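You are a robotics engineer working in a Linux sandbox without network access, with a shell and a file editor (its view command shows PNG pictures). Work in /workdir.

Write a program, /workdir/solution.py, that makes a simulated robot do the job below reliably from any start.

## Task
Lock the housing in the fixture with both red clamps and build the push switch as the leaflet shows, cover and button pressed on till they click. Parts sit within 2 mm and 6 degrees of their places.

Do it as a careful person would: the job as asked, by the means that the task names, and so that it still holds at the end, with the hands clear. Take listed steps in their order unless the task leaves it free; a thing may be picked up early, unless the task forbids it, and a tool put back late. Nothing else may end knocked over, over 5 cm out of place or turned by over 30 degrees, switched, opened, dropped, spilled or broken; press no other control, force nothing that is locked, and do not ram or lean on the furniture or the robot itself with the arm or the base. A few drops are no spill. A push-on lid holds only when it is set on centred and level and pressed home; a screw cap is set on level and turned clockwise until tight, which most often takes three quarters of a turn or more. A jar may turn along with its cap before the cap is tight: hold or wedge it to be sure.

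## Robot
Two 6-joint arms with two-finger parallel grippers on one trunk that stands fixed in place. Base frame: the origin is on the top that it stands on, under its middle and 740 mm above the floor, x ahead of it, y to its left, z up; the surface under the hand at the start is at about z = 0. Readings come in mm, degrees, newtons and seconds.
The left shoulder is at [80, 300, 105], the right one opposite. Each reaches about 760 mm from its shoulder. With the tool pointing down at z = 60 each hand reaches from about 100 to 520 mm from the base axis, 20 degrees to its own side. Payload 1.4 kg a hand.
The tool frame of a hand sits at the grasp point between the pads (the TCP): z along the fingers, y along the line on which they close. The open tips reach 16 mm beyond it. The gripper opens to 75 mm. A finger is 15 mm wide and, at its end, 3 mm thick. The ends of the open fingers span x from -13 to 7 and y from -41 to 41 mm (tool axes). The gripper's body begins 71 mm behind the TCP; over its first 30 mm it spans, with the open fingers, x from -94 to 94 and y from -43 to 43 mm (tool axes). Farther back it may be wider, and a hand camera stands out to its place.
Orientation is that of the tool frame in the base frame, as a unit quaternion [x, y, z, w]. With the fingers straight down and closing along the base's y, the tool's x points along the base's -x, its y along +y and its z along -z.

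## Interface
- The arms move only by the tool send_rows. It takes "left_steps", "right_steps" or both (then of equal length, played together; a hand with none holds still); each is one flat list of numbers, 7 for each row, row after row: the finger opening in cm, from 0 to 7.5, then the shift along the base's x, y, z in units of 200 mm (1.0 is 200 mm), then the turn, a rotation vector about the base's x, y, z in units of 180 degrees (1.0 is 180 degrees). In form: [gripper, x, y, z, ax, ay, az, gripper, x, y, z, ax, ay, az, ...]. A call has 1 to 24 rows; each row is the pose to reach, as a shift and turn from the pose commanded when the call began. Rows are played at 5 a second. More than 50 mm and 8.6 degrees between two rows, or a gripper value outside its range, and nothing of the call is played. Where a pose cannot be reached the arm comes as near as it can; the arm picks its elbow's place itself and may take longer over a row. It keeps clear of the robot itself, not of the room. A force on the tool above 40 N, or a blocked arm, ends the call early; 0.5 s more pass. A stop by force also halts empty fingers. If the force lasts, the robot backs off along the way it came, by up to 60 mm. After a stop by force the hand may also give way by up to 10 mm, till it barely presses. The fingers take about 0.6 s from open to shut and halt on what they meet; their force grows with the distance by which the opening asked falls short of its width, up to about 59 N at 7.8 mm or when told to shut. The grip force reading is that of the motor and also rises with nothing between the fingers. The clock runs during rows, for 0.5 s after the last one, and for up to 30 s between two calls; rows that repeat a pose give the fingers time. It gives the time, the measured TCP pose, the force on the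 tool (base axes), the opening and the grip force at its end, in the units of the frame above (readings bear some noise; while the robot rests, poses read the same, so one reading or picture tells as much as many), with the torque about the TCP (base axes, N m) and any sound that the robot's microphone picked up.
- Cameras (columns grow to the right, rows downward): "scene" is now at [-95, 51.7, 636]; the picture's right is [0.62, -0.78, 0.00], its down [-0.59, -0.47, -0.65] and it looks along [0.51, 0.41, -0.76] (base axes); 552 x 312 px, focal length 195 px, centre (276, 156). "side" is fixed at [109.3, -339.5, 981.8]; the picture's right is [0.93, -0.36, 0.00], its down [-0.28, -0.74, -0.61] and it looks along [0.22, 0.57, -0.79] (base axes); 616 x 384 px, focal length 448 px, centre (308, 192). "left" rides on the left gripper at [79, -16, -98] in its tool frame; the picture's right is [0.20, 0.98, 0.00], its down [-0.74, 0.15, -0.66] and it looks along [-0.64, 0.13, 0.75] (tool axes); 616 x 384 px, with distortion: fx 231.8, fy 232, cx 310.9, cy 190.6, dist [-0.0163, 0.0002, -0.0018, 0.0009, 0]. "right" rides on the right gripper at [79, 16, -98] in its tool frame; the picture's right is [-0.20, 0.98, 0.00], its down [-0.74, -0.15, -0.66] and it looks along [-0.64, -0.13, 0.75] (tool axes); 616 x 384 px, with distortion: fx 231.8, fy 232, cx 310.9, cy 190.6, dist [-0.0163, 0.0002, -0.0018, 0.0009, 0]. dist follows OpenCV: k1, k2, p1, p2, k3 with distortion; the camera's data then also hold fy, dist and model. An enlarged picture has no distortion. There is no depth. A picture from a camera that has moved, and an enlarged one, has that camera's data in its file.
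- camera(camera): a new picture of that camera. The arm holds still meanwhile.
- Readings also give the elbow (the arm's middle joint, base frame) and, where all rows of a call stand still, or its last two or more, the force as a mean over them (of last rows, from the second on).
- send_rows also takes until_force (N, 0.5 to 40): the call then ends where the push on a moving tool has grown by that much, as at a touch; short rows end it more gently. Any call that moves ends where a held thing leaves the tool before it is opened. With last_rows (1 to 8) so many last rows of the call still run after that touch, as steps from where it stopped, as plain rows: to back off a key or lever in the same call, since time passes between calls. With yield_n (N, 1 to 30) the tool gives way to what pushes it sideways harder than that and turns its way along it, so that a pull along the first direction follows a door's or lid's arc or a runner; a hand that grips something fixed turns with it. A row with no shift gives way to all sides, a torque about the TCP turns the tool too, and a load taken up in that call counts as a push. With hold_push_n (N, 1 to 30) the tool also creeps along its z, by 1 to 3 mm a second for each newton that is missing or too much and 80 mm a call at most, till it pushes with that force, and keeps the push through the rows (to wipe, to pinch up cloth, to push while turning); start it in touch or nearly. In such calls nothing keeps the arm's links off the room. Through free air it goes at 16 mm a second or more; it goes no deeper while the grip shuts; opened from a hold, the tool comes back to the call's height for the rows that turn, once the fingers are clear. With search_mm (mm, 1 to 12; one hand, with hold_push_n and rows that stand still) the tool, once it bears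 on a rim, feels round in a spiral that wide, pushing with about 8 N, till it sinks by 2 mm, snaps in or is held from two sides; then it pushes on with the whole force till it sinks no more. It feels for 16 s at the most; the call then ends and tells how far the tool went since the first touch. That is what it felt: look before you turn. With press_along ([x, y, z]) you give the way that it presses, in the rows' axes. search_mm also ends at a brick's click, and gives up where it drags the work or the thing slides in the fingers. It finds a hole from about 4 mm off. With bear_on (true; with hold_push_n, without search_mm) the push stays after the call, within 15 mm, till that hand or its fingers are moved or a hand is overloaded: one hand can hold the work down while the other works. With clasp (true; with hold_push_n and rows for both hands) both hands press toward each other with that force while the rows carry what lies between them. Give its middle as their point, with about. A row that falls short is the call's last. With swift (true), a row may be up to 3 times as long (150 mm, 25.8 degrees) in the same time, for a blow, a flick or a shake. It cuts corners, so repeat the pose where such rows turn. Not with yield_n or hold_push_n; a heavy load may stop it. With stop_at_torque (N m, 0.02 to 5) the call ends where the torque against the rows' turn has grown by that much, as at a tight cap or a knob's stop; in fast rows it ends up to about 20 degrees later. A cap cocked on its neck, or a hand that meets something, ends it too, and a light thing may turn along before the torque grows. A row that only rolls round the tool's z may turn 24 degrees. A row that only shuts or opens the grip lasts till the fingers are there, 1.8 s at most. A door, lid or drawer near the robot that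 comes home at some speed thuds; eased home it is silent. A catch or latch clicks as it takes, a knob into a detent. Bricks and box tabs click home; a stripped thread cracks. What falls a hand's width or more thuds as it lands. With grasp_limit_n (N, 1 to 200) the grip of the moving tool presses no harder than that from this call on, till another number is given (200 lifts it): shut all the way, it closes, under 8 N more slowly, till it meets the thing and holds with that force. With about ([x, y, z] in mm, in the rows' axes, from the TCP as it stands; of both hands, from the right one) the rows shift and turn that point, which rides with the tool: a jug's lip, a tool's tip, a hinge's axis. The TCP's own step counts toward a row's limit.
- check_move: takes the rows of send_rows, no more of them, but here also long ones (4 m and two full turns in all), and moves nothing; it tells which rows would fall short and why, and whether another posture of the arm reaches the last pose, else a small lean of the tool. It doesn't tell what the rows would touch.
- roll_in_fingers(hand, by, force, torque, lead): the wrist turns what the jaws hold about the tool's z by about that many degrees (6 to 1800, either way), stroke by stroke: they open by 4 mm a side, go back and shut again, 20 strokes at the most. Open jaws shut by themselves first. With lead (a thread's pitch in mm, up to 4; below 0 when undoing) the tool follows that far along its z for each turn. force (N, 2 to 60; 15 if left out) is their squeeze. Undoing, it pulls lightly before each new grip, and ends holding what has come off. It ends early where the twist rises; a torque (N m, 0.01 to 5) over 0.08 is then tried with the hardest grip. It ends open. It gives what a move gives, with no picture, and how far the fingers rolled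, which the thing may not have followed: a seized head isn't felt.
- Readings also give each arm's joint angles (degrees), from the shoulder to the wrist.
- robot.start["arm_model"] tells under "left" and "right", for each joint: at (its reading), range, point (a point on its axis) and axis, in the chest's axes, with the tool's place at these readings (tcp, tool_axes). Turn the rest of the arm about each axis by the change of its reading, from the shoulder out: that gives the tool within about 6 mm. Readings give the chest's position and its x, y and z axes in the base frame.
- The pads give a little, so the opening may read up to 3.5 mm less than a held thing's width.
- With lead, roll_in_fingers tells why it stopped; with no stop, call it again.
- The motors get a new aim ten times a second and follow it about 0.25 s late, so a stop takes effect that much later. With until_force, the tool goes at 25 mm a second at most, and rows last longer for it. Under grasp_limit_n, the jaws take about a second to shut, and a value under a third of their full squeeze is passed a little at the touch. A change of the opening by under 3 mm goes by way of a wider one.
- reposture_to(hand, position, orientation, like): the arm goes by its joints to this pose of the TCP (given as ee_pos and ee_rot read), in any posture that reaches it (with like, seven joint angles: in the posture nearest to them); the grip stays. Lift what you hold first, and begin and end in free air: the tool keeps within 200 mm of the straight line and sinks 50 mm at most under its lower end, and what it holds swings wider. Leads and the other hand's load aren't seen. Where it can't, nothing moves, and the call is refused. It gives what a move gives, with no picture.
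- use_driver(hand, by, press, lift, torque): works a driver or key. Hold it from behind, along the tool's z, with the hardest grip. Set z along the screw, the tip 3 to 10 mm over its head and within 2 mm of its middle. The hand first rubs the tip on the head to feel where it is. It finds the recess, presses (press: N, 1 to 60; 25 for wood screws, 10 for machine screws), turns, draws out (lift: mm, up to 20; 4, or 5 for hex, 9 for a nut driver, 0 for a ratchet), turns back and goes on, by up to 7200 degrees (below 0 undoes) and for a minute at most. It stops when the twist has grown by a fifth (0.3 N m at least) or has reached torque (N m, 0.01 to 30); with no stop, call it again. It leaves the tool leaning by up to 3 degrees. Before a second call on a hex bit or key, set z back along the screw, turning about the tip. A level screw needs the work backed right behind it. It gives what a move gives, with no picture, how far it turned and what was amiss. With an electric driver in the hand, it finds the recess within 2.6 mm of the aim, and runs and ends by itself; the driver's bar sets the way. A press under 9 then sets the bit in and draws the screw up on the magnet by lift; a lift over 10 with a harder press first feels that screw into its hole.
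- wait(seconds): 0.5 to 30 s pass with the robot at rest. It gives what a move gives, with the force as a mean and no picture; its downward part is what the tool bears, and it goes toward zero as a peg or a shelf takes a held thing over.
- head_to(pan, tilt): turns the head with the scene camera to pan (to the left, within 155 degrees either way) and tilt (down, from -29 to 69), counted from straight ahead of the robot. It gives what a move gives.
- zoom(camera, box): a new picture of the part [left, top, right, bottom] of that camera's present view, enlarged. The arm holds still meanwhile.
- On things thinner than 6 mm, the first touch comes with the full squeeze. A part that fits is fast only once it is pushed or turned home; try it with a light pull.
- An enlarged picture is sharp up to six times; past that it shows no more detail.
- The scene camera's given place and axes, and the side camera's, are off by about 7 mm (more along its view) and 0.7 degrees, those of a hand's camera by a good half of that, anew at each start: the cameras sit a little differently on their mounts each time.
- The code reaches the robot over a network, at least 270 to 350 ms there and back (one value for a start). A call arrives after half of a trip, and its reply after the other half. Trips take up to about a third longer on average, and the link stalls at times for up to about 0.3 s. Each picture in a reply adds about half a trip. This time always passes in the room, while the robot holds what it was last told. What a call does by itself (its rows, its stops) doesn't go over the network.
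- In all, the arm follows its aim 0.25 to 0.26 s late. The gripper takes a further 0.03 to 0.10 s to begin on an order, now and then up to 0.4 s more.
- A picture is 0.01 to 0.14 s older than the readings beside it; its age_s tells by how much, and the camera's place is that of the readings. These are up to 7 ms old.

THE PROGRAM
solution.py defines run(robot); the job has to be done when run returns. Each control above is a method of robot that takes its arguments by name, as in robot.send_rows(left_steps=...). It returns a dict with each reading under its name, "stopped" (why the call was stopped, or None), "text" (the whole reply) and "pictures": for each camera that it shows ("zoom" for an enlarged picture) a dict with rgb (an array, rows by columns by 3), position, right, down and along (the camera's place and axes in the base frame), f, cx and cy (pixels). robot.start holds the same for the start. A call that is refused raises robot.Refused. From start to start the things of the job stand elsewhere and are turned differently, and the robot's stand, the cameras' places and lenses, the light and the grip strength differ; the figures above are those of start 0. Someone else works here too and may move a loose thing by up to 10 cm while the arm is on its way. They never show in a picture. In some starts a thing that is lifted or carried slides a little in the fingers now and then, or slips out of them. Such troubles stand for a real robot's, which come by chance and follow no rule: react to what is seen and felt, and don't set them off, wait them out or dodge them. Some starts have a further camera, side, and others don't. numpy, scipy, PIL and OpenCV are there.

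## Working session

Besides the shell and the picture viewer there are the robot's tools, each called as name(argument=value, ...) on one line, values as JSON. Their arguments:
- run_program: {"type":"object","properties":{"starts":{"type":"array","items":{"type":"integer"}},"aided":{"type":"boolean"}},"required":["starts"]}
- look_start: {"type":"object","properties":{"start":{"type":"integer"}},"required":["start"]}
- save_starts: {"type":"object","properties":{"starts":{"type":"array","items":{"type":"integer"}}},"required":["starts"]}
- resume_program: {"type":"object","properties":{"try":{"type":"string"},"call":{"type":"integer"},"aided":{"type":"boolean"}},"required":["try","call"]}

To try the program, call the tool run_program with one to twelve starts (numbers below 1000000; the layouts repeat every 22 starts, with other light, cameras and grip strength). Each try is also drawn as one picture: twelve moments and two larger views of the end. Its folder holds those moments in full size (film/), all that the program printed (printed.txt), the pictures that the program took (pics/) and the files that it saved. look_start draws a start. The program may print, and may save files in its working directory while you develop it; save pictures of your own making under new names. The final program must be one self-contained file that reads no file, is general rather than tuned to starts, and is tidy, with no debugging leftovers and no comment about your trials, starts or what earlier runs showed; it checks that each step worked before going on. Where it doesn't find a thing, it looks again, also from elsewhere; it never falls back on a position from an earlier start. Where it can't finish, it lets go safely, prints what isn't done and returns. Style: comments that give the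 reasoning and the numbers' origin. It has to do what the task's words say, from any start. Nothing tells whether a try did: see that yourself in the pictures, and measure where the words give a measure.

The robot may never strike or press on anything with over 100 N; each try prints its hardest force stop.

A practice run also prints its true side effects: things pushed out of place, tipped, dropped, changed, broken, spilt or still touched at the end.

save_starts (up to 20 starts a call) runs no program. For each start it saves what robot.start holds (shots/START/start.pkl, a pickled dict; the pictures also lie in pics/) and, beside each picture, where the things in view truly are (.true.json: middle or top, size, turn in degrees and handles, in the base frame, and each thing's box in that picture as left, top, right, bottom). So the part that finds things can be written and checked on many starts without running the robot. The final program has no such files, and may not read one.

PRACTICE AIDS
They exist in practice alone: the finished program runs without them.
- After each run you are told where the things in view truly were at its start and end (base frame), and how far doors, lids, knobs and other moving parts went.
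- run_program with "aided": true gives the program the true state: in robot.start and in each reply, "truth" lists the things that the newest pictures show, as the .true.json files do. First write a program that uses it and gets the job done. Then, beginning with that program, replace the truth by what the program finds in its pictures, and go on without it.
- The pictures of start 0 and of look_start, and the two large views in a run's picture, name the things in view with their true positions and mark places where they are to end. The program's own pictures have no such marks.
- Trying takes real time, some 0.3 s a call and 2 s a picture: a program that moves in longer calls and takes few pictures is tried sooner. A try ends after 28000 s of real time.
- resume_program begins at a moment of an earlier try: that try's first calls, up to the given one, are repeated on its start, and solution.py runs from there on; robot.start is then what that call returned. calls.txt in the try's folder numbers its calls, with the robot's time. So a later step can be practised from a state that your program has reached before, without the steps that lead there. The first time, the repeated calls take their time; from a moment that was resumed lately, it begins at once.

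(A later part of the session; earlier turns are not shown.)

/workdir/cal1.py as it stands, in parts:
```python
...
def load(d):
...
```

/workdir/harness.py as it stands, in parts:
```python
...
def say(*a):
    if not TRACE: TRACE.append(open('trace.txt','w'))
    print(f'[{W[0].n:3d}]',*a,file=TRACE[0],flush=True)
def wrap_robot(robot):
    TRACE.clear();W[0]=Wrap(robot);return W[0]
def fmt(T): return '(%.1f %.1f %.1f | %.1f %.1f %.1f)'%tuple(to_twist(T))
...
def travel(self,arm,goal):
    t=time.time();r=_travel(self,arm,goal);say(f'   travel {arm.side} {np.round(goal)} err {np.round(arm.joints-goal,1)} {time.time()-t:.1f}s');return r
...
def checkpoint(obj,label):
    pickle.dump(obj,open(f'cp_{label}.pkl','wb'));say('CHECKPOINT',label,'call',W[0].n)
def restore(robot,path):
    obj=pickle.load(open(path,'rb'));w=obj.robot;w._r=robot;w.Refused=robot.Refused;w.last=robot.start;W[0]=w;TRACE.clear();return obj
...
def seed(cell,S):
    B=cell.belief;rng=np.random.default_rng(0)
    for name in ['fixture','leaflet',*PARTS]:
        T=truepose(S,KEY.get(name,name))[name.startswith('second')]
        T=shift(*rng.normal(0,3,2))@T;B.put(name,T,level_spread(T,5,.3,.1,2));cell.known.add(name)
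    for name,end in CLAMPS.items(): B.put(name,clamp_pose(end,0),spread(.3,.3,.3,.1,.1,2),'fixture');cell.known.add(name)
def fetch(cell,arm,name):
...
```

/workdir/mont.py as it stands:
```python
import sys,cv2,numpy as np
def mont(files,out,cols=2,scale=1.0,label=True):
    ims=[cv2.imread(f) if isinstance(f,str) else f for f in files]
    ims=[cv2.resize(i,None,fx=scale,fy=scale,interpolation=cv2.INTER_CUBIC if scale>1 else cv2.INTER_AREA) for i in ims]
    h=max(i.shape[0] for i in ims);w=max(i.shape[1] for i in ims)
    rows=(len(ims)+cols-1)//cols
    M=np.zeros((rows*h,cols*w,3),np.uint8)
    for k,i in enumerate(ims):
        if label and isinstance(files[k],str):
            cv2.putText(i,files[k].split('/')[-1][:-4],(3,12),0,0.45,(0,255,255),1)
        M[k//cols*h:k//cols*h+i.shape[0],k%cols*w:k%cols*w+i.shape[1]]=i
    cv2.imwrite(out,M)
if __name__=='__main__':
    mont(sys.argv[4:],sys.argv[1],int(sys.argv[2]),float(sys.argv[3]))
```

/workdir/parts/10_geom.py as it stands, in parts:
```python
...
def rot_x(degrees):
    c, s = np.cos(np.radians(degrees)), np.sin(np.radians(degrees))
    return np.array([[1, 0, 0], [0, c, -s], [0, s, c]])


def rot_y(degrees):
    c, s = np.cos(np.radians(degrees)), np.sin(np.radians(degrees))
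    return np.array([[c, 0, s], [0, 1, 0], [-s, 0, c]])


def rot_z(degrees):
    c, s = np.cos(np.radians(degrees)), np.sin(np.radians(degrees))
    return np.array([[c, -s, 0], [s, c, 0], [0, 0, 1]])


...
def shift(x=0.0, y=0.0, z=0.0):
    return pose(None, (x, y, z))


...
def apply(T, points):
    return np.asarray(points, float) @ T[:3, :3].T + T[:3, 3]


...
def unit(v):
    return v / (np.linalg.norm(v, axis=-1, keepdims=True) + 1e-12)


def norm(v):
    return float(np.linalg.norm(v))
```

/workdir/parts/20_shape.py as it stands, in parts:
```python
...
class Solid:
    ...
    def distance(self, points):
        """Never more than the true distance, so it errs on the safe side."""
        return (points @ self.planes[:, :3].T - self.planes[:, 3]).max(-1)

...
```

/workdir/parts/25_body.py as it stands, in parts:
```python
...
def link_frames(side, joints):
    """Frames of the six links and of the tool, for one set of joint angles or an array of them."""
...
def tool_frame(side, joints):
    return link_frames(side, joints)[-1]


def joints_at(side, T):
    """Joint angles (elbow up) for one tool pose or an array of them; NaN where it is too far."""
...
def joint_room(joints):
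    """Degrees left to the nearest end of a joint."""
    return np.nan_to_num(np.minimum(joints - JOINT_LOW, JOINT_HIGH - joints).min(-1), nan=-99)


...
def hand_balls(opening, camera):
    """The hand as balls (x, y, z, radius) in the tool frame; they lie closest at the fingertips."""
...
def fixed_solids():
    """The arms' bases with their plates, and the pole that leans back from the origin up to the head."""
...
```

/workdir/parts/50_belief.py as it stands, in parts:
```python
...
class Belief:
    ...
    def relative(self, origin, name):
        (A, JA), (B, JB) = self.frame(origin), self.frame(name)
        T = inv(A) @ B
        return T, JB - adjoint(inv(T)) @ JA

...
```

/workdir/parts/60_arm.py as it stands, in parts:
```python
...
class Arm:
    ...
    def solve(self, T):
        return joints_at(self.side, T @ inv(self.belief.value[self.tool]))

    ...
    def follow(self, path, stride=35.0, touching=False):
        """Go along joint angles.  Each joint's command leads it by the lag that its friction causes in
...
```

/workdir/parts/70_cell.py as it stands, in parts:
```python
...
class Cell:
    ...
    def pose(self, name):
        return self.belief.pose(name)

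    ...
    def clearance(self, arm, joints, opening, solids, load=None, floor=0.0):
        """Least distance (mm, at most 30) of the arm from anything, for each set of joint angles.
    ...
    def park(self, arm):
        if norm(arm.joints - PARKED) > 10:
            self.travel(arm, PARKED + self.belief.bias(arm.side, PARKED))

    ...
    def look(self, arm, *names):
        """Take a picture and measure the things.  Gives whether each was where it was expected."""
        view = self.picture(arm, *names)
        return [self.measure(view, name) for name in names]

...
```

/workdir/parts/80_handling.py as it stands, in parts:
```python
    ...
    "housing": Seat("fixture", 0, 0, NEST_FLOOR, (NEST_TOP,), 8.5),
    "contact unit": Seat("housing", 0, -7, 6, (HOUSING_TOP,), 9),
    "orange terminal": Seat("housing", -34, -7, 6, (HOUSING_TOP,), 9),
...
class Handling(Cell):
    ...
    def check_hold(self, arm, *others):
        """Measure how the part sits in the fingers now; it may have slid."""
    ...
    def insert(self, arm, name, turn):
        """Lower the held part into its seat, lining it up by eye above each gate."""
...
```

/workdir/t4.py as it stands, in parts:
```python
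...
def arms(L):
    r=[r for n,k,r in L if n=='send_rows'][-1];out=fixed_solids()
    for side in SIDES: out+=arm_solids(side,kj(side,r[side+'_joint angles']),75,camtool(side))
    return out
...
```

```bash
cd /workdir && tail -22 runs/020_start9/trace.txt | cut -c1-170; rm -f v/a.png; R=runs/020_start9/fits; python3 mont.py v/a.png 3 0.42 $R/045.jpg $R/052.jpg $R/130.jpg $R/138.jpg $R/140.jpg $R/162.jpg $R/194.jpg $R/200.jpg $R/212.jpg
```

```text
[229]    fit lamp sup 0.75 mer 0.75 L257 f462 off (-0.1 0.0 -0.2 | 0.3 0.6 0.0) sig 1.0 1.7 0.3s
[236]    settle (1.6 1.2 18.4 | 1.5 -0.1 0.1) -> (-1.1 -0.7 -2.0 | 0.2 0.0 -0.3) in 7
[237]    fit housing sup 0.42 mer 0.42 L3632 f495 off (0.5 -0.1 -0.4 | -0.0 -0.3 -0.3) sig 2.1 0.6 1.3s
[237]    fit lamp sup 0.68 mer 0.68 L241 f495 off (0.0 -0.0 -0.0 | -0.2 -0.1 0.0) sig 1.1 1.8 0.3s
[239]    settle (-0.9 -0.9 -1.6 | 0.4 -0.2 -0.1) -> (0.5 -0.0 1.1 | -0.3 0.6 0.1) in 2
[240]    fit housing sup 0.42 mer 0.42 L3690 f493 off (-0.1 0.2 -0.2 | -0.0 -0.0 -0.1) sig 0.8 0.3 0.2s
[240]    fit lamp sup 0.75 mer 0.75 L270 f493 off (-0.1 -0.0 -0.0 | 0.0 -0.0 0.0) sig 1.2 1.9 0.3s
[241]    settle (0.6 0.3 1.3 | -0.4 0.7 0.2) -> (0.2 0.2 1.3 | -0.4 0.6 0.1) in 1
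[242]    fit housing sup 0.43 mer 0.43 L3740 f501 off (-0.1 -0.2 -0.0 | 0.0 0.0 0.0) sig 0.4 0.2 0.2s
[242]    fit lamp sup 0.74 mer 0.74 L276 f501 off (-0.0 -0.0 -0.0 | 0.0 0.1 0.0) sig 1.1 1.8 0.3s
[243]    settle (0.3 0.4 1.4 | -0.4 0.7 0.2) -> (-0.5 0.0 1.6 | -0.3 0.5 0.1) in 1
[244]    fit housing sup 0.42 mer 0.42 L3730 f505 off (0.0 -0.1 -0.2 | 0.0 -0.1 -0.0) sig 0.5 0.2 0.2s
[244]    fit lamp sup 0.75 mer 0.75 L280 f505 off (0.0 -0.0 0.0 | 0.0 0.1 0.0) sig 1.1 1.8 0.3s
[244] entry (0.3 0.2 5.5 | 1.5 0.9 0.1)
[245] down (-0.8 -0.0 4.2 | 0.2 0.4 -0.0) [1.7, -1.2, 12.2]
[246]    fit housing sup 0.40 mer 0.38 L4362 f533 off (0.2 -0.3 0.2 | -0.5 0.0 0.2) sig 1.4 0.4 1.7s
[246]    fit lamp sup 0.43 mer 0.43 L72 f533 off (-0.2 0.1 0.3 | 0.3 0.4 -0.0) sig 1.1 1.8 0.3s
[246] seen (-1.5 0.4 4.2 | 0.7 1.1 -0.2)
[250]    fit housing sup 0.42 mer 0.42 L4198 f568 off (0.0 -0.6 0.1 | -0.3 -0.4 -0.1) sig 1.7 0.5 1.5s
[250]    fit lamp sup 0.53 mer 0.53 L220 f568 off (0.2 0.2 0.1 | 0.1 0.3 -0.0) sig 2.1 1.2 0.3s
[250] [np.True_, np.True_] (0.2 17.0 6.1 | 0.2 0.2 -60.0) ['heard: click', 'heard: click']
[250] CHECKPOINT lamp call 250[ WARN:0@0.095] global loadsave.cpp:275 findDecoder imread_('runs/020_start9/fits/212.jpg'): can't open/read file: check file path/integrity
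Traceback (most recent call last):
  File "/workdir/mont.py", line 14, in <module>
    mont(sys.argv[4:],sys.argv[1],int(sys.argv[2]),float(sys.argv[3]))
    ~~~~^^^^^^^^^^^^^^^^^^^^^^^^^^^^^^^^^^^^^^^^^^^^^^^^^^^^^^^^^^^^^^
  File "/workdir/mont.py", line 4, in mont
    ims=[cv2.resize(i,None,fx=scale,fy=scale,interpolation=cv2.INTER_CUBIC if scale>1 else cv2.INTER_AREA) for i in ims]
         ~~~~~~~~~~^^^^^^^^^^^^^^^^^^^^^^^^^^^^^^^^^^^^^^^^^^^^^^^^^^^^^^^^^^^^^^^^^^^^^^^^^^^^^^^^^^^^^^^
cv2.error: OpenCV(4.12.0) /io/opencv/modules/imgproc/src/resize.cpp:4208: error: (-215:Assertion failed) !ssize.empty() in function 'resize'
```

View /workdir/v/a.png

```text
The path /workdir/v/a.png does not exist. Please provide a valid path.
```

```bash
cd /workdir && R=runs/020_start9/fits; python3 mont.py v/a.png 3 0.42 $R/045.jpg $R/052.jpg $R/130.jpg $R/138.jpg $R/140.jpg $R/162.jpg $R/194.jpg $R/246.jpg $R/250.jpg; tail -2 runs/020_start9/calls.txt; sed -n 150,175p runs/020_start9/trace.txt | cut -c1-150 | tail -3;  grep -n "^\[2[012]" runs/020_start9/trace.txt | cut -c1-150 | head -30
```

```text
249 494.5 s send_rows
250 494.8 s zoom
[205] lamp [np.True_] (358.4 620.4 -0.1 | 0.0 0.0 -103.4)
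[205] grasp 37 (1.7 -1.0 36.2 | -170.8 45.8 14.9) 28.0 300 1.2746507658787098
[206]    travel left [ 47.  38. -22. -27.  -1.  -1.] err [-0.1 -0.  -0.5  0.   0.2  0.3] 5.6s
163:[200]    fit housing sup 0.43 mer 0.41 L4432 f549 off (1.0 -1.3 0.4 | -0.6 -0.4 -0.2) sig 1.8 0.5 1.2s
164:[200]    fit first cord grip sup 0.70 mer 0.69 L416 f549 off (-0.0 -0.0 1.8 | 0.3 0.3 0.2) sig 2.1 1.2 0.3s
165:[200] [np.True_, np.True_] (-34.0 17.0 7.8 | 0.2 0.3 0.1) ['heard: click', 'heard: click']
166:[200] CHECKPOINT first call 200
167:[201]    travel left [-49.  27.  -1. -46.  -3.  83.] err [-0.3 -0.4  0.3 -0.   0.1  0.2] 3.5s
168:[202]    fit second cord grip sup 0.76 mer 0.74 L1194 f1220 off (4.1 8.3 -0.9 | -0.9 0.3 -0.4) sig 8.6 2.2 0.6s
169:[202] second cord grip [np.True_] (350.2 -119.5 -0.0 | -0.0 0.0 -46.6)
170:[202] grasp 0 (-5.7 0.0 31.8 | 0.0 150.0 0.0) 25.0 0 inf
171:[204]    travel left [ 56.  26.  -6. -25.  -1.  82.] err [ 0.3  0.  -0.5  0.6  0.5  0. ] 7.8s
172:[205]    fit lamp sup 0.44 mer 0.38 L751 f1064 off (-5.7 18.4 -2.0 | -0.1 1.2 0.3) sig 8.2 2.2 0.5s
173:[205] lamp [np.True_] (358.4 620.4 -0.1 | 0.0 0.0 -103.4)
174:[205] grasp 37 (1.7 -1.0 36.2 | -170.8 45.8 14.9) 28.0 300 1.2746507658787098
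175:[206]    travel left [ 47.  38. -22. -27.  -1.  -1.] err [-0.1 -0.  -0.5  0.   0.2  0.3] 5.6s
176:[207]    fit lamp sup 0.47 mer 0.45 L989 f1300 off (-3.7 0.8 0.8 | -0.4 1.2 1.0) sig 4.2 1.8 0.4s
177:[208]    settle (-2.0 1.4 -1.3 | -1.4 -0.1 -0.7) -> (-1.4 0.8 -1.0 | -1.2 0.0 -0.8) in 1
178:[210]    fit lamp sup 0.48 mer 0.47 L1153 f1389 off (-0.3 -0.3 0.8 | -0.1 0.3 1.2) sig 1.5 1.3 0.6s
179:[219]    settle (0.8 0.3 0.3 | -0.4 0.0 -0.9) -> (0.9 1.0 1.2 | 0.0 0.5 -1.0) in 9
180:[220]    fit lamp sup 0.48 mer 0.47 L1135 f1391 off (-0.1 0.3 -0.2 | -0.2 0.3 0.3) sig 1.4 1.1 0.6s
181:[223]    settle (0.4 0.9 1.2 | -0.2 0.5 -1.2) -> (-0.1 -0.7 -0.5 | 0.7 0.6 0.2) in 3
182:[226]    fit lamp sup 0.54 mer 0.54 L716 f1298 off (-0.5 -0.0 -0.6 | -0.2 -0.2 0.2) sig 1.8 2.7 0.4s
183:[226] held 10.9 (2.4 -1.2 35.2 | -170.3 45.9 16.0)
184:[228]    travel left [-28.  -1.  11. -20.   6.  26.] err [-0.3 -0.3  0.5  0.2  0.1  0.5] 10.2s
185:[229]    fit housing sup 0.52 mer 0.51 L3171 f462 off (-1.0 -0.9 -1.1 | -0.1 -0.3 -0.1) sig 3.4 0.9 1.2s
186:[229]    fit lamp sup 0.75 mer 0.75 L257 f462 off (-0.1 0.0 -0.2 | 0.3 0.6 0.0) sig 1.0 1.7 0.3s
```

View /workdir/v/a.png

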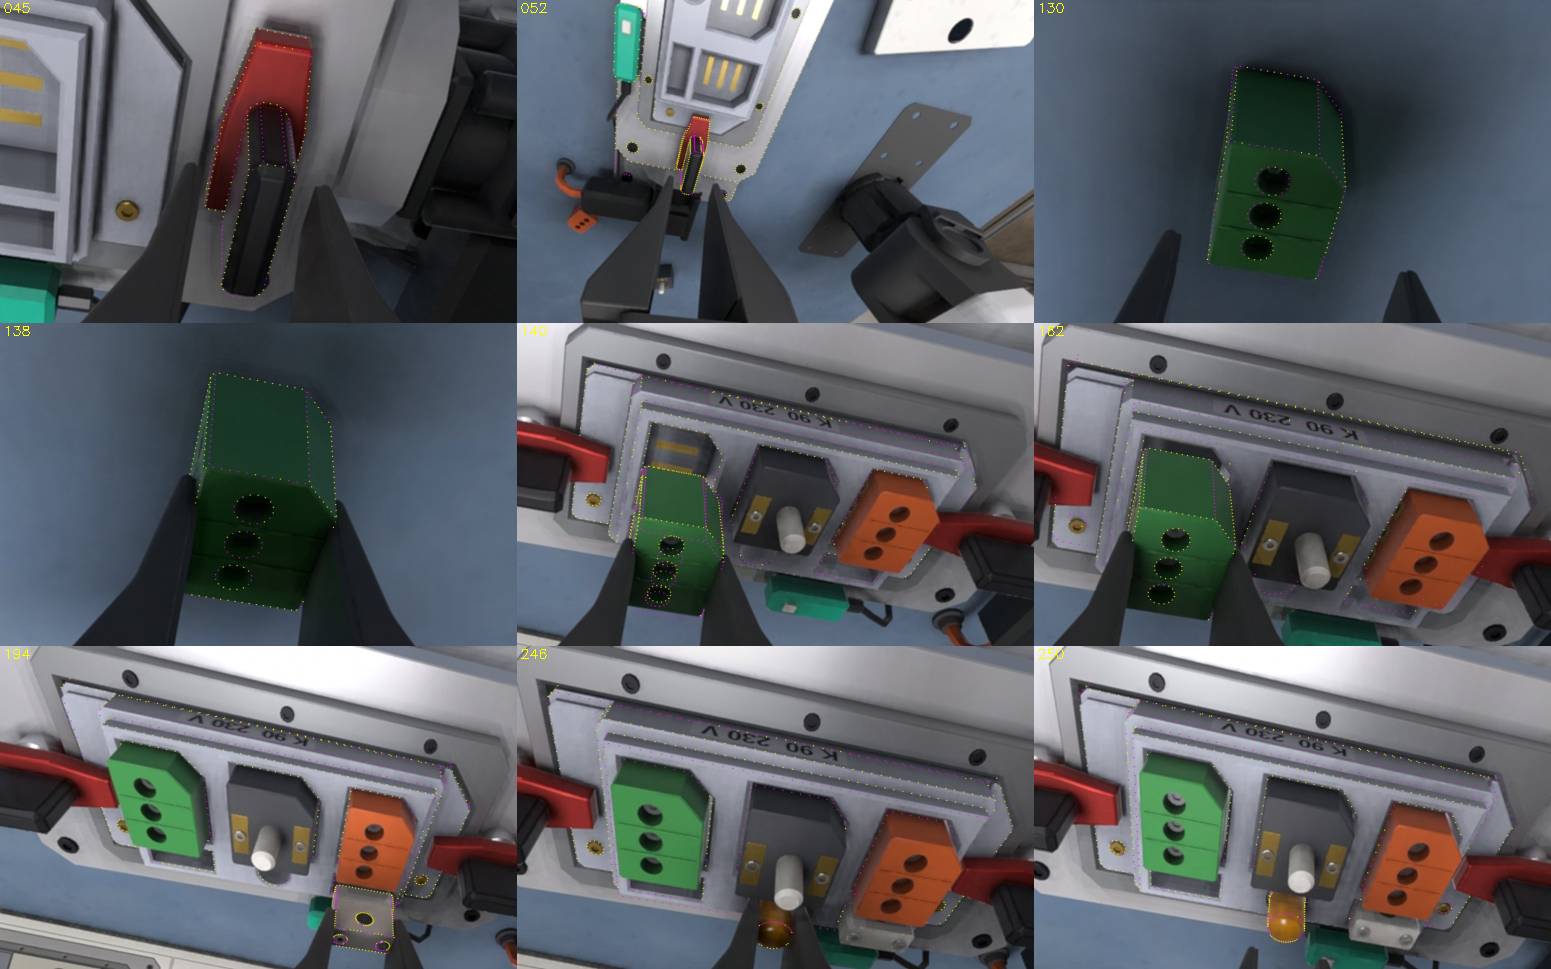

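```bash
cd /workdir && sed -i 's/, 6, (HOUSING_TOP,)/, 7, (HOUSING_TOP,)/' parts/80_handling.py
cat > solution.py <<'EOF'
import sys;sys.path.insert(0,'/workdir')
from harness import *
def run(robot):
    cell=restore(robot,'/workdir/runs/020_start9/cp_lamp.pkl');B=cell.belief;arm=cell.arms['left']
    lg=Handling.let_go
    def let_go(self,arm,base,T,doubt):
        name=arm.held;T0=arm.T;n=len(arm.sounds)
        for d in range(10,80,8):
            arm.follow([arm.solve(shift(z=-d)@T0)],touching=True)
            say('push',d,fmt(B.relative('housing',name)[0]),self.robot.last['left_wrist_force'],arm.opening,arm.sounds[n:])
            if arm.sounds[n:]: break
        self.check_hold(arm,'fixture');say('seen',fmt(B.relative('housing',name)[0]))
        lg(self,arm,base,T,doubt)
    Handling.let_go=let_go
    try:
        for name in list(PARTS)[7:]:
            turn=fetch(cell,arm,name)
            cell.insert(arm,name,turn);say(cell.look(arm,'fixture','housing',name),fmt(B.value[name]),arm.sounds)
            checkpoint(cell,name.split()[0])
    except Setback as e: say('SETBACK',e)
EOF
```

```text
(no output)
```

resume_program(try="020_start9", call=250)

```text
start 9: the program ran to its end; ended at 505 s after 7 calls; force stops 0; side effects: none; picture: runs/021_start9/film.png
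truly, at the start (base frame, mm): long switch housing middle [74.0, 551.0, 11.0], turned 141.0 degrees; orange mains terminal middle [368.0, 383.0, 13.0], turned 142.0 degrees; green load terminal middle [147.0, -117.0, 13.0], turned 165.0 degrees; contact unit middle [264.0, 479.0, 20.0], turned 109.0 degrees; cord grip middle [97.0, 58.0, 12.0], turned -127.0 degrees; cord grip middle [347.0, -119.0, 12.0], turned -46.0 degrees; pilot lamp middle [345.0, 621.0, 16.0], turned -104.0 degrees; switch cover middle [117.0, 137.0, 10.0], turned 15.0 degrees; button cap middle [325.0, -7.0, 8.0], turned 44.0 degrees; left swing clamp middle [271.0, 253.0, 83.0], turned to 0.0 degrees (shut 90.0, open 0.0); leaflet middle [560.0, 121.0, 133.0], turned -96.0 degrees; right swing clamp middle [271.0, 87.0, 83.0], turned to 0.0 degrees (shut 90.0, open 0.0)
truly, at the end (base frame, mm): long switch housing middle [275.0, 170.0, 73.0], turned -90.0 degrees; orange mains terminal middle [268.0, 205.0, 82.0], turned -90.0 degrees; green load terminal middle [268.0, 137.0, 82.0], turned -90.0 degrees; contact unit middle [268.0, 170.0, 89.0], turned -90.0 degrees; cord grip middle [292.0, 205.0, 81.0], turned -90.0 degrees; cord grip middle [347.0, -119.0, 12.0], turned -46.0 degrees; pilot lamp middle [292.0, 170.0, 85.0], turned -156.0 degrees; switch cover middle [117.0, 137.0, 10.0], turned 15.0 degrees; button cap middle [325.0, -7.0, 8.0], turned 44.0 degrees; right swing clamp middle [275.0, 91.0, 83.0], turned to 90.0 degrees (shut 90.0, open 0.0); left swing clamp middle [275.0, 249.0, 83.0], turned to 90.0 degrees (shut 90.0, open 0.0); leaflet middle [560.0, 121.0, 133.0], turned -96.0 degrees
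truly, parts that move: left swing clamp turns from 90 (shut) to 0 (open) degrees: 0 at the start, 0 to 90 on the way, 90 at the end; right swing clamp turns from 90 (shut) to 0 (open) degrees: 0 at the start, 0 to 90 on the way, 90 at the end
```

```bash
cd /workdir && cut -c1-170 runs/021_start9/trace.txt; rm v/a.png; R=runs/021_start9/fits; python3 mont.py v/a.png 3 0.42 $R/*.jpg
```

```text
[251]    travel left [-56.  -5.  32. -17.   2.  46.] err [-0.2  0.1  0.2 -0.3  0.2  0.1] 1.9s
[252]    fit cover sup 0.88 mer 0.87 L1068 f429 off (7.4 1.2 -1.1 | 0.0 0.0 -0.3) sig 7.8 2.2 0.5s
[252] cover [np.True_] (124.3 142.9 -0.0 | 0.0 0.0 14.7)
[252] grasp 10 (0.0 0.0 21.4 | 180.0 -0.0 0.0) 72.0 0 1.1147579235928013
[254]    travel left [-83. -20.  50. -29.   0. -82.] err [ 0.  -0.2  0.1  0.7 -0.   0. ] 5.7s
[255]    fit cover sup 0.84 mer 0.84 L1210 f443 off (2.0 -1.3 -1.6 | -0.2 0.6 -0.1) sig 4.1 1.0 0.5s
[256]    settle (2.4 3.1 0.4 | -0.8 -0.7 -0.2) -> (1.2 0.7 2.9 | 0.5 0.0 -0.1) in 1
[257]   TEXT send_rows None left hand out of reach, approached as far as the arm can: row 1 (row 1: the arm would meet the robot's body; short by 5.0 mm and 1.0 degrees)
[257] SETBACK the left arm stopped: out of reach
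```

View /workdir/v/a.png

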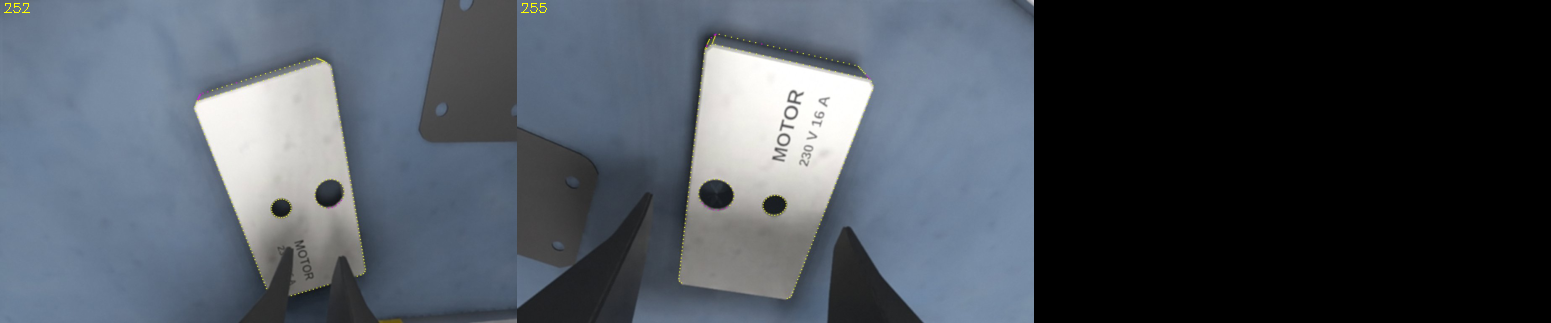

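```bash
cd /workdir && cat > solution.py <<'EOF'
import sys;sys.path.insert(0,'/workdir')
from harness import *
def run(robot):
    r=wrap_robot(robot);cell=Handling(r);seed(cell,9);arm=cell.arms['left'];rng=np.random.default_rng(0)
    cell.park(cell.arms['right']);cell.travel(arm,np.array([-60,0,20,-30,0,0.]))
    O=tool_frame('left',arm.command)
    def rows(Ts,grip):
        out=[]
        for T in Ts: out+=[grip,*(T-O)[:3,3]/200,*(Rotation.from_matrix(T[:3,:3]@O[:3,:3].T).as_rotvec()/np.pi)]
        return [float(v) for v in out]
    T=tool_frame('left',[-83,-20,50,-29,0,-82])
    for g in (7.2,1):
        t=time.time();print(robot.check_move(left_steps=rows([shift(z=z)@T for z in range(60,-60,-10)],g))['text'],time.time()-t)
    T=pose(rot_z(0)@DOWN,(300,300,20))
    t=time.time();R=robot.check_move(left_steps=rows([shift(x=-x)@T for x in range(0,230,10)],7.2));print(R['text'],time.time()-t,R.keys())
    t=time.time();print(robot.check_move(left_steps=rows([shift(x=-x)@T for x in (0,200,0,210,20,220,30)],7.2))['text'],time.time()-t)
EOF
```

```text
(no output)
```

run_program(starts=[9])

```text
start 9: the program ran to its end; ended at 11 s after 8 calls; force stops 0; side effects: none; picture: runs/022_start9/film.png
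truly, at the start (base frame, mm): long switch housing middle [74.0, 551.0, 11.0], turned 141.0 degrees; orange mains terminal middle [368.0, 383.0, 13.0], turned 142.0 degrees; green load terminal middle [147.0, -117.0, 13.0], turned 165.0 degrees; contact unit middle [264.0, 479.0, 20.0], turned 109.0 degrees; cord grip middle [97.0, 58.0, 12.0], turned -127.0 degrees; cord grip middle [347.0, -119.0, 12.0], turned -46.0 degrees; pilot lamp middle [345.0, 621.0, 16.0], turned -104.0 degrees; switch cover middle [117.0, 137.0, 10.0], turned 15.0 degrees; button cap middle [325.0, -7.0, 8.0], turned 44.0 degrees; left swing clamp middle [271.0, 253.0, 83.0], turned to 0.0 degrees (shut 90.0, open 0.0); leaflet middle [560.0, 121.0, 133.0], turned -96.0 degrees; right swing clamp middle [271.0, 87.0, 83.0], turned to 0.0 degrees (shut 90.0, open 0.0)
truly, at the end (base frame, mm): long switch housing middle [74.0, 551.0, 11.0], turned 141.0 degrees; orange mains terminal middle [368.0, 383.0, 13.0], turned 142.0 degrees; green load terminal middle [147.0, -117.0, 13.0], turned 165.0 degrees; contact unit middle [264.0, 479.0, 20.0], turned 109.0 degrees; cord grip middle [97.0, 58.0, 12.0], turned -127.0 degrees; cord grip middle [347.0, -119.0, 12.0], turned -46.0 degrees; pilot lamp middle [345.0, 621.0, 16.0], turned -104.0 degrees; switch cover middle [117.0, 137.0, 10.0], turned 15.0 degrees; button cap middle [325.0, -7.0, 8.0], turned 44.0 degrees; right swing clamp middle [271.0, 87.0, 83.0], turned to 0.0 degrees (shut 90.0, open 0.0); left swing clamp middle [271.0, 253.0, 83.0], turned to 0.0 degrees (shut 90.0, open 0.0); leaflet middle [560.0, 121.0, 133.0], turned -96.0 degrees
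truly, parts that move: left swing clamp turns from 90 (shut) to 0 (open) degrees: 0 at the start, 0 to 0 on the way, 0 at the end; right swing clamp turns from 90 (shut) to 0 (open) degrees: 0 at the start, 0 to 0 on the way, 0 at the end
left hand would fall short: row 10, 11, 12 (row 10: the arm would meet the robot's body; short by 11.0 mm and 0.0 degrees; no clear posture reaches the last pose from here; it does with the tool turned by [14.0, 4.0, 0.0] degrees about the base axes) 0.6074707508087158
left hand would fall short: row 10, 11, 12 (row 10: the arm would meet the robot's body; short by 11.0 mm and 0.0 degrees; no clear posture reaches the last pose from here; it does with the tool turned by [14.0, 4.0, 0.0] degrees about the base axes) 0.39032673835754395
left hand would fall short: row 9, 10, 11, 12, 13, 14, 15, 16, 17, 18, 19, 20, 21, 22, 23 (row 9: the arm would meet the robot's body; short by 4.0 mm and 0.0 degrees; no clear posture reaches the last pose from here) 0.5309975147247314 dict_keys(['stopped', 'text', 'left hand would fall short', 'pictures'])
left hand would fall short: row 2, 3, 4, 5, 6, 7 (row 2: the arm would meet the robot's body; short by 124.0 mm and 0.0 degrees; another posture of the arm reaches the last pose) 0.9765079021453857
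```

```bash
cd /workdir && cat runs/022_start9/printed.txt
```

```text
left hand would fall short: row 10, 11, 12 (row 10: the arm would meet the robot's body; short by 11.0 mm and 0.0 degrees; no clear posture reaches the last pose from here; it does with the tool turned by [14.0, 4.0, 0.0] degrees about the base axes) 0.6074707508087158
left hand would fall short: row 10, 11, 12 (row 10: the arm would meet the robot's body; short by 11.0 mm and 0.0 degrees; no clear posture reaches the last pose from here; it does with the tool turned by [14.0, 4.0, 0.0] degrees about the base axes) 0.39032673835754395
left hand would fall short: row 9, 10, 11, 12, 13, 14, 15, 16, 17, 18, 19, 20, 21, 22, 23 (row 9: the arm would meet the robot's body; short by 4.0 mm and 0.0 degrees; no clear posture reaches the last pose from here) 0.5309975147247314 dict_keys(['stopped', 'text', 'left hand would fall short', 'pictures'])
left hand would fall short: row 2, 3, 4, 5, 6, 7 (row 2: the arm would meet the robot's body; short by 124.0 mm and 0.0 degrees; another posture of the arm reaches the last pose) 0.9765079021453857
```

```bash
cd /workdir && cat > solution.py <<'EOF'
import sys,re;sys.path.insert(0,'/workdir')
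from harness import *
def run(robot):
    r=wrap_robot(robot);cell=Handling(r);seed(cell,9);arm=cell.arms['left'];rng=np.random.default_rng(int(robot.start['left_ee_pos'][2]*10))
    cell.park(cell.arms['right']);cell.travel(arm,np.array([-45,10,-10,-10,0,0.]))
    O=tool_frame('left',arm.command)
    def rows(Ts,grip):
        out=[]
        for T in Ts: out+=[grip,*(T-O)[:3,3]/200,*(Rotation.from_matrix(T[:3,:3]@O[:3,:3].T).as_rotvec()/np.pi)]
        return [float(v) for v in out]
    D=[]
    for i in range(700):
        mode=('own','own','pole','other')[i%4]
        for _ in range(100):
            z=rng.uniform(0,60) if rng.random()<.5 else rng.uniform(0,260)
            if mode=='own':
                h=rng.uniform(-20,20);a=np.array([60,300,z])+rot_z(h)@[330,0,0];b=np.array([60,300,z])+rot_z(h)@[70,0,0]
            elif mode=='pole':
                b=np.array([rng.uniform(-40,0),rng.uniform(-30,30),z]);a=b+rot_z(rng.uniform(-50,30))@[250,0,0];h=rng.uniform(-90,-70)
            else:
                b=np.array([60,-300,z]);a=b+rot_z(rng.uniform(35,65))@[260,0,0];h=-85
            R=rot_z(h)@rot_y(rng.uniform(-50,35))@rot_x(rng.normal(0,8))@rot_z(rng.uniform(-110,110))@DOWN
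            Ts=np.array([pose(R,p) for p in np.linspace(a,b,24)]);J=joints_at('left',Ts)
            ok=(joint_room(J)>0).cumprod().sum()
            if ok>14: break
        try: t=robot.check_move(left_steps=rows(Ts[:ok],7.2))['text']
        except robot.Refused as e: t='REFUSED '+str(e)
        D.append((mode,Ts[:ok],t))
    pickle.dump((D,cell.arms['right'].command),open('probe.pkl','wb'))
EOF
```

```text
(no output)
```

run_program(starts=[9])

```text
start 9: the program ran to its end; ended at 286 s after 704 calls; force stops 0; side effects: none; picture: runs/023_start9/film.png
truly, at the start (base frame, mm): long switch housing middle [74.0, 551.0, 11.0], turned 141.0 degrees; orange mains terminal middle [368.0, 383.0, 13.0], turned 142.0 degrees; green load terminal middle [147.0, -117.0, 13.0], turned 165.0 degrees; contact unit middle [264.0, 479.0, 20.0], turned 109.0 degrees; cord grip middle [97.0, 58.0, 12.0], turned -127.0 degrees; cord grip middle [347.0, -119.0, 12.0], turned -46.0 degrees; pilot lamp middle [345.0, 621.0, 16.0], turned -104.0 degrees; switch cover middle [117.0, 137.0, 10.0], turned 15.0 degrees; button cap middle [325.0, -7.0, 8.0], turned 44.0 degrees; left swing clamp middle [271.0, 253.0, 83.0], turned to 0.0 degrees (shut 90.0, open 0.0); leaflet middle [560.0, 121.0, 133.0], turned -96.0 degrees; right swing clamp middle [271.0, 87.0, 83.0], turned to 0.0 degrees (shut 90.0, open 0.0)
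truly, at the end (base frame, mm): long switch housing middle [74.0, 551.0, 11.0], turned 141.0 degrees; orange mains terminal middle [368.0, 383.0, 13.0], turned 142.0 degrees; green load terminal middle [147.0, -117.0, 13.0], turned 165.0 degrees; contact unit middle [264.0, 479.0, 20.0], turned 109.0 degrees; cord grip middle [97.0, 58.0, 12.0], turned -127.0 degrees; cord grip middle [347.0, -119.0, 12.0], turned -46.0 degrees; pilot lamp middle [345.0, 621.0, 16.0], turned -104.0 degrees; switch cover middle [117.0, 137.0, 10.0], turned 15.0 degrees; button cap middle [325.0, -7.0, 8.0], turned 44.0 degrees; right swing clamp middle [271.0, 87.0, 83.0], turned to 0.0 degrees (shut 90.0, open 0.0); left swing clamp middle [271.0, 253.0, 83.0], turned to 0.0 degrees (shut 90.0, open 0.0); leaflet middle [560.0, 121.0, 133.0], turned -96.0 degrees
truly, parts that move: left swing clamp turns from 90 (shut) to 0 (open) degrees: 0 at the start, 0 to 0 on the way, 0 at the end; right swing clamp turns from 90 (shut) to 0 (open) degrees: 0 at the start, 0 to 0 on the way, 0 at the end
```

```bash
cd /workdir && cat > t5.py <<'EOF'
from lib import *
import re,collections
D,other=pickle.load(open('runs/023_start9/probe.pkl','rb'))
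print(collections.Counter((m,re.sub(r'[-\d.]+,? ?','',t.split(';')[0])[:100]) for m,T,t in D))
B=[]
for m,T,t in D:
    g=re.search(r'row (\d+): the arm would meet the robot.s body; short by ([\d.]+) mm and ([\d.]+)',t)
    if g and int(g[1])>1:
        k=int(g[1])-1;d=unit(T[k,:3,3]-T[k-1,:3,3]);B.append((m,shift(*(-float(g[2])*d))@T[k],T[k-1],T[k],float(g[2])))
pickle.dump(B,open('v/bound.pkl','wb'))
print(len(B),collections.Counter(round(b[4]) for b in B))
for m in('own','pole','other'):
    for b in [b for b in B if b[0]==m][:12]: print(m,b[1][:3,3],joints_at('left',b[1]))
EOF
python3 t5.py
```

```text
Counter({('own', "left hand would fall short: row (row : the arm would meet the robot's body"): 271, ('pole', "left hand would fall short: row (row : the arm would meet the robot's body"): 169, ('other', 'left hand would fall short: row (row : the arm would meet the other arm'): 89, ('other', "left hand would fall short: row (row : the arm would meet the robot's body"): 81, ('own', 'every row is in reach'): 79, ('other', 'every row is in reach'): 5, ('pole', 'left hand would fall short: row (row : the arm would meet the other arm'): 5, ('pole', 'every row is in reach'): 1})
519 Counter({7: 57, 9: 54, 6: 54, 12: 54, 4: 51, 11: 51, 8: 45, 13: 43, 10: 42, 5: 38, 14: 15, 3: 10, 15: 4, 16: 1})
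own [184.12 304.81 100.89] [-29.45 -23.37  42.44 -14.73  21.16  -7.25]
own [269.94 282.72  43.14] [ -1.95 -36.73  62.27 -60.44  -2.31   4.46]
own [194.5  302.68  21.52] [ 32.63 -30.    62.78 -36.74 -12.81  51.09]
own [159.29 292.1    2.47] [-12.93   0.17  51.42 -30.59  -2.94 -31.62]
own [196.27 308.28  33.99] [ -2.07 -31.78  57.02 -30.14  18.57  72.47]
own [196.63 265.89  10.47] [ -8.3  -13.23  53.36 -39.64  -2.28   9.67]
own [176.9  323.41  52.82] [ 12.21 -15.38  45.95 -22.4   -8.04 -29.44]
own [150.86 267.17  48.86] [-27.35 -11.02  46.97 -16.87  -6.85 -47.89]
own [181.77 289.58   3.92] [ 23.74 -24.49  63.57 -35.02  -5.98  70.5 ]
own [156.25 308.33 112.24] [ 18.51 -35.92  41.53  -9.75  -0.35  29.46]
own [174.9  302.02  54.03] [  6.16 -34.23  53.58 -24.9    6.89  43.85]
own [189.93 258.09  27.66] [-31.62  -1.57  44.27 -28.14   7.33 -14.92]
pole [142.54  -3.93  17.32] [-85.64  13.29  26.12 -42.15   5.71 -76.88]
pole [103.1   50.09  13.57] [-77.23  26.83  12.94 -22.11   0.33  18.81]
pole [ 40.56 -59.47 175.02] [-105.19    6.88    0.3   -31.08   27.06    0.28]
pole [ 77.64 -40.61  47.9 ] [-84.34  21.28   6.33 -33.29  -4.67   3.27]
pole [105.01 -88.66  45.39] [-84.72  15.33  16.39 -56.07   8.13  19.36]
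pole [54.38  3.68 38.28] [-83.92  16.29  16.27 -21.81   2.25  98.42]
pole [134.97 -44.84  13.77] [ -82.6     3.6    42.06  -67.79   -4.41 -103.26]
pole [ 59.26 -33.73 150.33] [-98.21   0.09  10.95 -35.2   11.28 -19.53]
pole [83.83 51.12 30.93] [-83.49 -21.7   57.2  -67.6    3.87  21.07]
pole [65.13 68.77 28.51] [-76.51 -13.47  49.95 -50.77  -4.29  56.39]
pole [ 147.23 -135.48    5.32] [-78.35  19.5   27.49 -86.88   6.16  27.68]
pole [ 46.18 -16.4   72.93] [-84.89  -1.64  29.92 -50.57  -5.44  36.77]
other [ 121.99 -191.4    42.6 ] [-75.16  37.46 -12.73 -44.94  -9.18  65.11]
other [ 140.62 -185.97    7.26] [-86.54  25.81  26.2  -93.41   2.49 -88.9 ]
other [ 131.09 -197.13   53.82] [-90.22  23.49  18.7  -89.71  13.54 -52.84]
other [ 129.75 -186.35   21.76] [-75.86  31.43   3.49 -64.95  -5.43  53.92]
other [ 157.07 -221.18   35.83] [-79.04  40.86 -17.71 -54.54   1.88  12.1 ]
other [ 140.95 -172.59   27.03] [-81.71  30.03   1.96 -63.28   1.53  -9.8 ]
other [ 111.96 -198.82   24.19] [-90.19  25.55  22.02 -95.64   7.23 -48.47]
other [ 137.74 -191.66   43.53] [-77.2   35.5  -10.93 -52.77 -16.38 -19.01]
other [ 178.4  -180.45    1.26] [-80.63  28.92  17.07 -89.48   8.71 -17.91]
other [ 139.47 -174.37   19.65] [-81.56  33.93  -3.88 -56.6   -2.77 -22.82]
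other [ 147.66 -220.95   51.39] [-78.05  28.61   6.43 -82.38  -5.08   9.65]
other [ 125.83 -167.83   48.03] [-81.7   26.65   2.29 -60.97   1.41   8.45]
```

```bash
cd /workdir && cat > t6.py <<'EOF'
from lib import *
B=pickle.load(open('v/bound.pkl','rb'))
st=pickle.load(open('shots/9/start.pkl','rb'));c=Handling(type('R',(),dict(start=st)));arm=c.arms['left']
F=fixed_solids()
for mode in ('own','pole','other'):
    rows=[]
    for m,T,*_ in B:
        if m!=mode: continue
        J=joints_at('left',T);fr=link_frames('left',J)
        b=hand_balls(72,arm.mount);P=apply(T,b[:,:3])
        d=np.array([s.distance(P)-b[:,3] for s in F]);i,k=np.unravel_index(d.argmin(),d.shape)
        foot,al=fr[1][:3,3],fr[1][:3,2];h=np.clip((P-foot)@al,0,264);u=np.linalg.norm(P-foot-h[:,None]*al,axis=1)-b[:,3]
        rows.append((d.min(),i,*b[k,:3],P[k,2],u.min(),*b[u.argmin(),:3],h[u.argmin()],c.clearance(arm,J[None],72,F,floor=-50)[0]))
    rows=np.array(rows);print(mode,np.percentile(rows[:,0],[0,5,25,50,75,95,100]),np.percentile(rows[:,-1],[0,5,25,50,75,95,100]))
    print(np.round(rows[np.argsort(-rows[:,-1])][:60:2]).astype(int))
EOF
python3 t6.py
```

```text
own [-20.42  -7.3    0.93   5.84   8.73  16.15  39.27] [-30.55 -22.47 -15.61 -10.91  -7.37  -1.47  21.61]
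[[  26    3    6   69  -85   94   65    6   69  -85    0   22]
 [  24    3  104  -36 -110   54   67   83  -32 -128    0   17]
 [  11    3    6  -53  -31  152   51    6  -39   12    0    9]
 [  16    3   83  -32 -128   68   69   83  -32 -128    0    8]
 [   3    3    6   39   15   36   56    6   53  -31    0    3]
 [  11    3    6   53  -31  143   50    6   42   -3    0   -1]
 [  11    3    6   58  -42  151   50    6   42   -3    0   -1]
 [   4    3    6   36   15   48   50    6   36  -31    0   -2]
 [   1    3    6   53  -31  143   49    6   43  -10    0   -2]
 [   5    3    6  -69  -55  146   50    6  -53  -31    0   -2]
 [   2    3    6   39   15   28   50    6   63  -52    0   -3]
 [   5    3   86  -32  -89  129   50    6  -69  -55    0   -3]
 [   9    3    6  -39   15   48   49    6  -58  -42    0   -3]
 [   2    3    6   53  -31  141   50    6   69  -55   39   -4]
 [  10    3    6  -69  -55   91   49  -19  -63  -52    0   -4]
 [   6    3   86  -32  -89  122   50    6  -69  -55    0   -4]
 [  11    3    6   69  -85  141   49    6   63  -52    0   -4]
 [  11    3    6   69  -85  125   49    6   69  -55    0   -5]
 [  11    3    6   69  -55  121   48    6   58  -42    0   -5]
 [   5    3   86  -32  -89  147   50    6  -58  -42    0   -5]
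 [  -3    3    6   39   15   12   48    6   69  -55    0   -6]
 [   3    3    6   69  -85  130   49    6   69  -85    4   -6]
 [   9    3    6   39   15    5   48  -46   69  -55    0   -6]
 [   8    3  104  -36 -110  111   51  104  -36 -110    2   -6]
 [  -5    3    6   39   15    7   49    6   69  -85    0   -6]
 [   6    3   71   -1 -107  120   49   71   -1 -107    0   -6]
 [   8    3    6   69  -55   99   47    6   69  -55    0   -6]
 [   8    3    6  -69  -85  134   47    6  -69  -55    0   -6]
 [  11    3    6  -69  -85  135   47    6  -69  -55    0   -7]
 [  -2    3    6  -39   15    2   47    6  -69  -55    0   -7]]
pole [-7.43 -3.96  3.39  8.38 12.71 17.57 27.59] [-13.04  -8.41  -1.1    5.08   8.34  13.61  22.1 ]
[[  24    2    6  -48  -20  164  161    6   69  -85    0   22]
 [  17    1    6  -43  -10   70  197  104  -36 -110   77   16]
 [  22    3  109   -9 -110   59   62   89   -4 -128    0   15]
 [  18    1  -77  -36  -42   78  212  -46  -69  -85  118   14]
 [  20    2  104  -36 -110  112  221  -44    0 -240  264   14]
 [  16    1  -58  -53  -31   75  180    6  -69  -85   10   13]
 [  20    2  109   -9 -110  159  219  -44    0 -240  237   13]
 [  17    2  -95  -36  -52  255  219  -44    0 -240  264   12]
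 [  19    2  109   -9 -110  133  179    6   69  -85   90   12]
 [  16    2  -46  -69  -55  189  131  109   -9 -110   37   12]
 [  15    1  -77  -36  -42   74  139  104  -36 -110   23   12]
 [  14    2    6  -69  -55  286  159  109   -9 -110  187   11]
 [  16    2  -98  -69  -55  116  218  -44    0 -240  249   11]
 [  17    2  109   -9 -110  132  159  -46   69  -85    0   10]
 [  13    2    6  -69  -55  313  183   89   -4 -128  236   10]
 [  16    2  104  -36 -110  169  220  -44    0 -240  264   10]
 [  10    0    6  -36   15   24  120  -44    0 -240   59    9]
 [  16    2  109   -9 -110  128  173  -44    0 -240  110    9]
 [  15    2  -98  -69  -55  163  204  -44    0 -240  179    9]
 [  12    1  -42  -53  -31   72  194  -44    0 -240  154    9]
 [  13    2    6  -69  -85  304  206    6   69  -85  102    9]
 [  14    2  -98  -69  -55  241  105  109   -9 -110    0    8]
 [  10    1    6   48  -20   59  217  -44    0 -240  232    8]
 [   9    1    6  -48  -20   62  144  109   -9 -110  179    8]
 [   8    1    6  -36   15   68  201   89   -4 -128   60    8]
 [   9    0    6  -36   12   23  120  -44    0 -240   62    8]
 [  12    2  -98    0  -55  231  204  -44    0 -240  180    7]
 [  12    2  -46  -69  -85  220  168  104  -36 -110   99    7]
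 [   9    1  -17  -48  -20   66  119  109   -9 -110    0    7]
 [   9    0    6  -41    3   22  169    6   69  -85    0    7]]
other [-1.94  1.23 10.23 15.57 19.41 33.17 43.03] [-3.39 -0.85  8.65 12.29 18.52 29.93 30.  ]
[[  33    6    6  -36   15   37  219  -44    0 -240  251   30]
 [  43    6    6  -36   15   47  221  -44    0 -240  264   30]
 [  35    5  -98  -69  -55  167  220  -44    0 -240  264   30]
 [  32    5  -58   53  -31   80  219  -44    0 -240  241   29]
 [  28    6    6  -39   15   32  219  -44    0 -240  264   25]
 [  22    5    6  -39   15   43  218  -44    0 -240  248   22]
 [  26    5  -98    0  -55   93  219  -44    0 -240  264   21]
 [  22    6  -28  -48  -20   26  220  -44    0 -240  230   20]
 [  20    6    6  -41    3   19  220  -44    0 -240  264   19]
 [  20    6  -20  -36   -3   19  219  -44    0 -240  264   19]
 [  19    6    6  -36   15   23  222  -44    0 -240  264   19]
 [  18    6  -16  -36    3   19  219  -44    0 -240  264   17]
 [  28    2  -44    0 -240  206  217  -44    0 -240  215   16]
 [  16    6   -6  -36   15    0  218  -44    0 -240  248   16]
 [  17    6  -26  -43  -10   13  220  -44    0 -240  264   15]
 [  19    5  -77  -58  -42  146  219  -44    0 -240  264   15]
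 [  15    6    0  -39   15   17  220  -44    0 -240  241   14]
 [  18    5  -95  -36  -52  139  220  -44    0 -240  264   14]
 [  15    6  -20  -42   -3   16  219  -44    0 -240  264   14]
 [  17    6   -5  -48  -20   21  219  -44    0 -240  264   13]
 [  13    6   -9  -39   12   17  218  -44    0 -240  264   12]
 [  17    5  -95   36  -52  106  219  -44    0 -240  264   12]
 [  17    5  -98   69  -55  122  220  -44    0 -240  251   12]
 [  13    6    6  -36   15   17  219  -44    0 -240  264   11]
 [  11    6    6  -39   15   15  219  -44    0 -240  264   11]
 [  11    6   -9  -36   12  -11  215  -44    0 -240  224   11]
 [  14    5  -46  -69  -55  132  218  -44    0 -240  264   10]
 [  10    5   -6  -39   15   66  221  -44    0 -240  264   10]
 [  15    5  -98  -69  -55   78  220  -44    0 -240  264   10]
 [  11    6    6  -36   15   15  217  -44    0 -240  212    9]]
```

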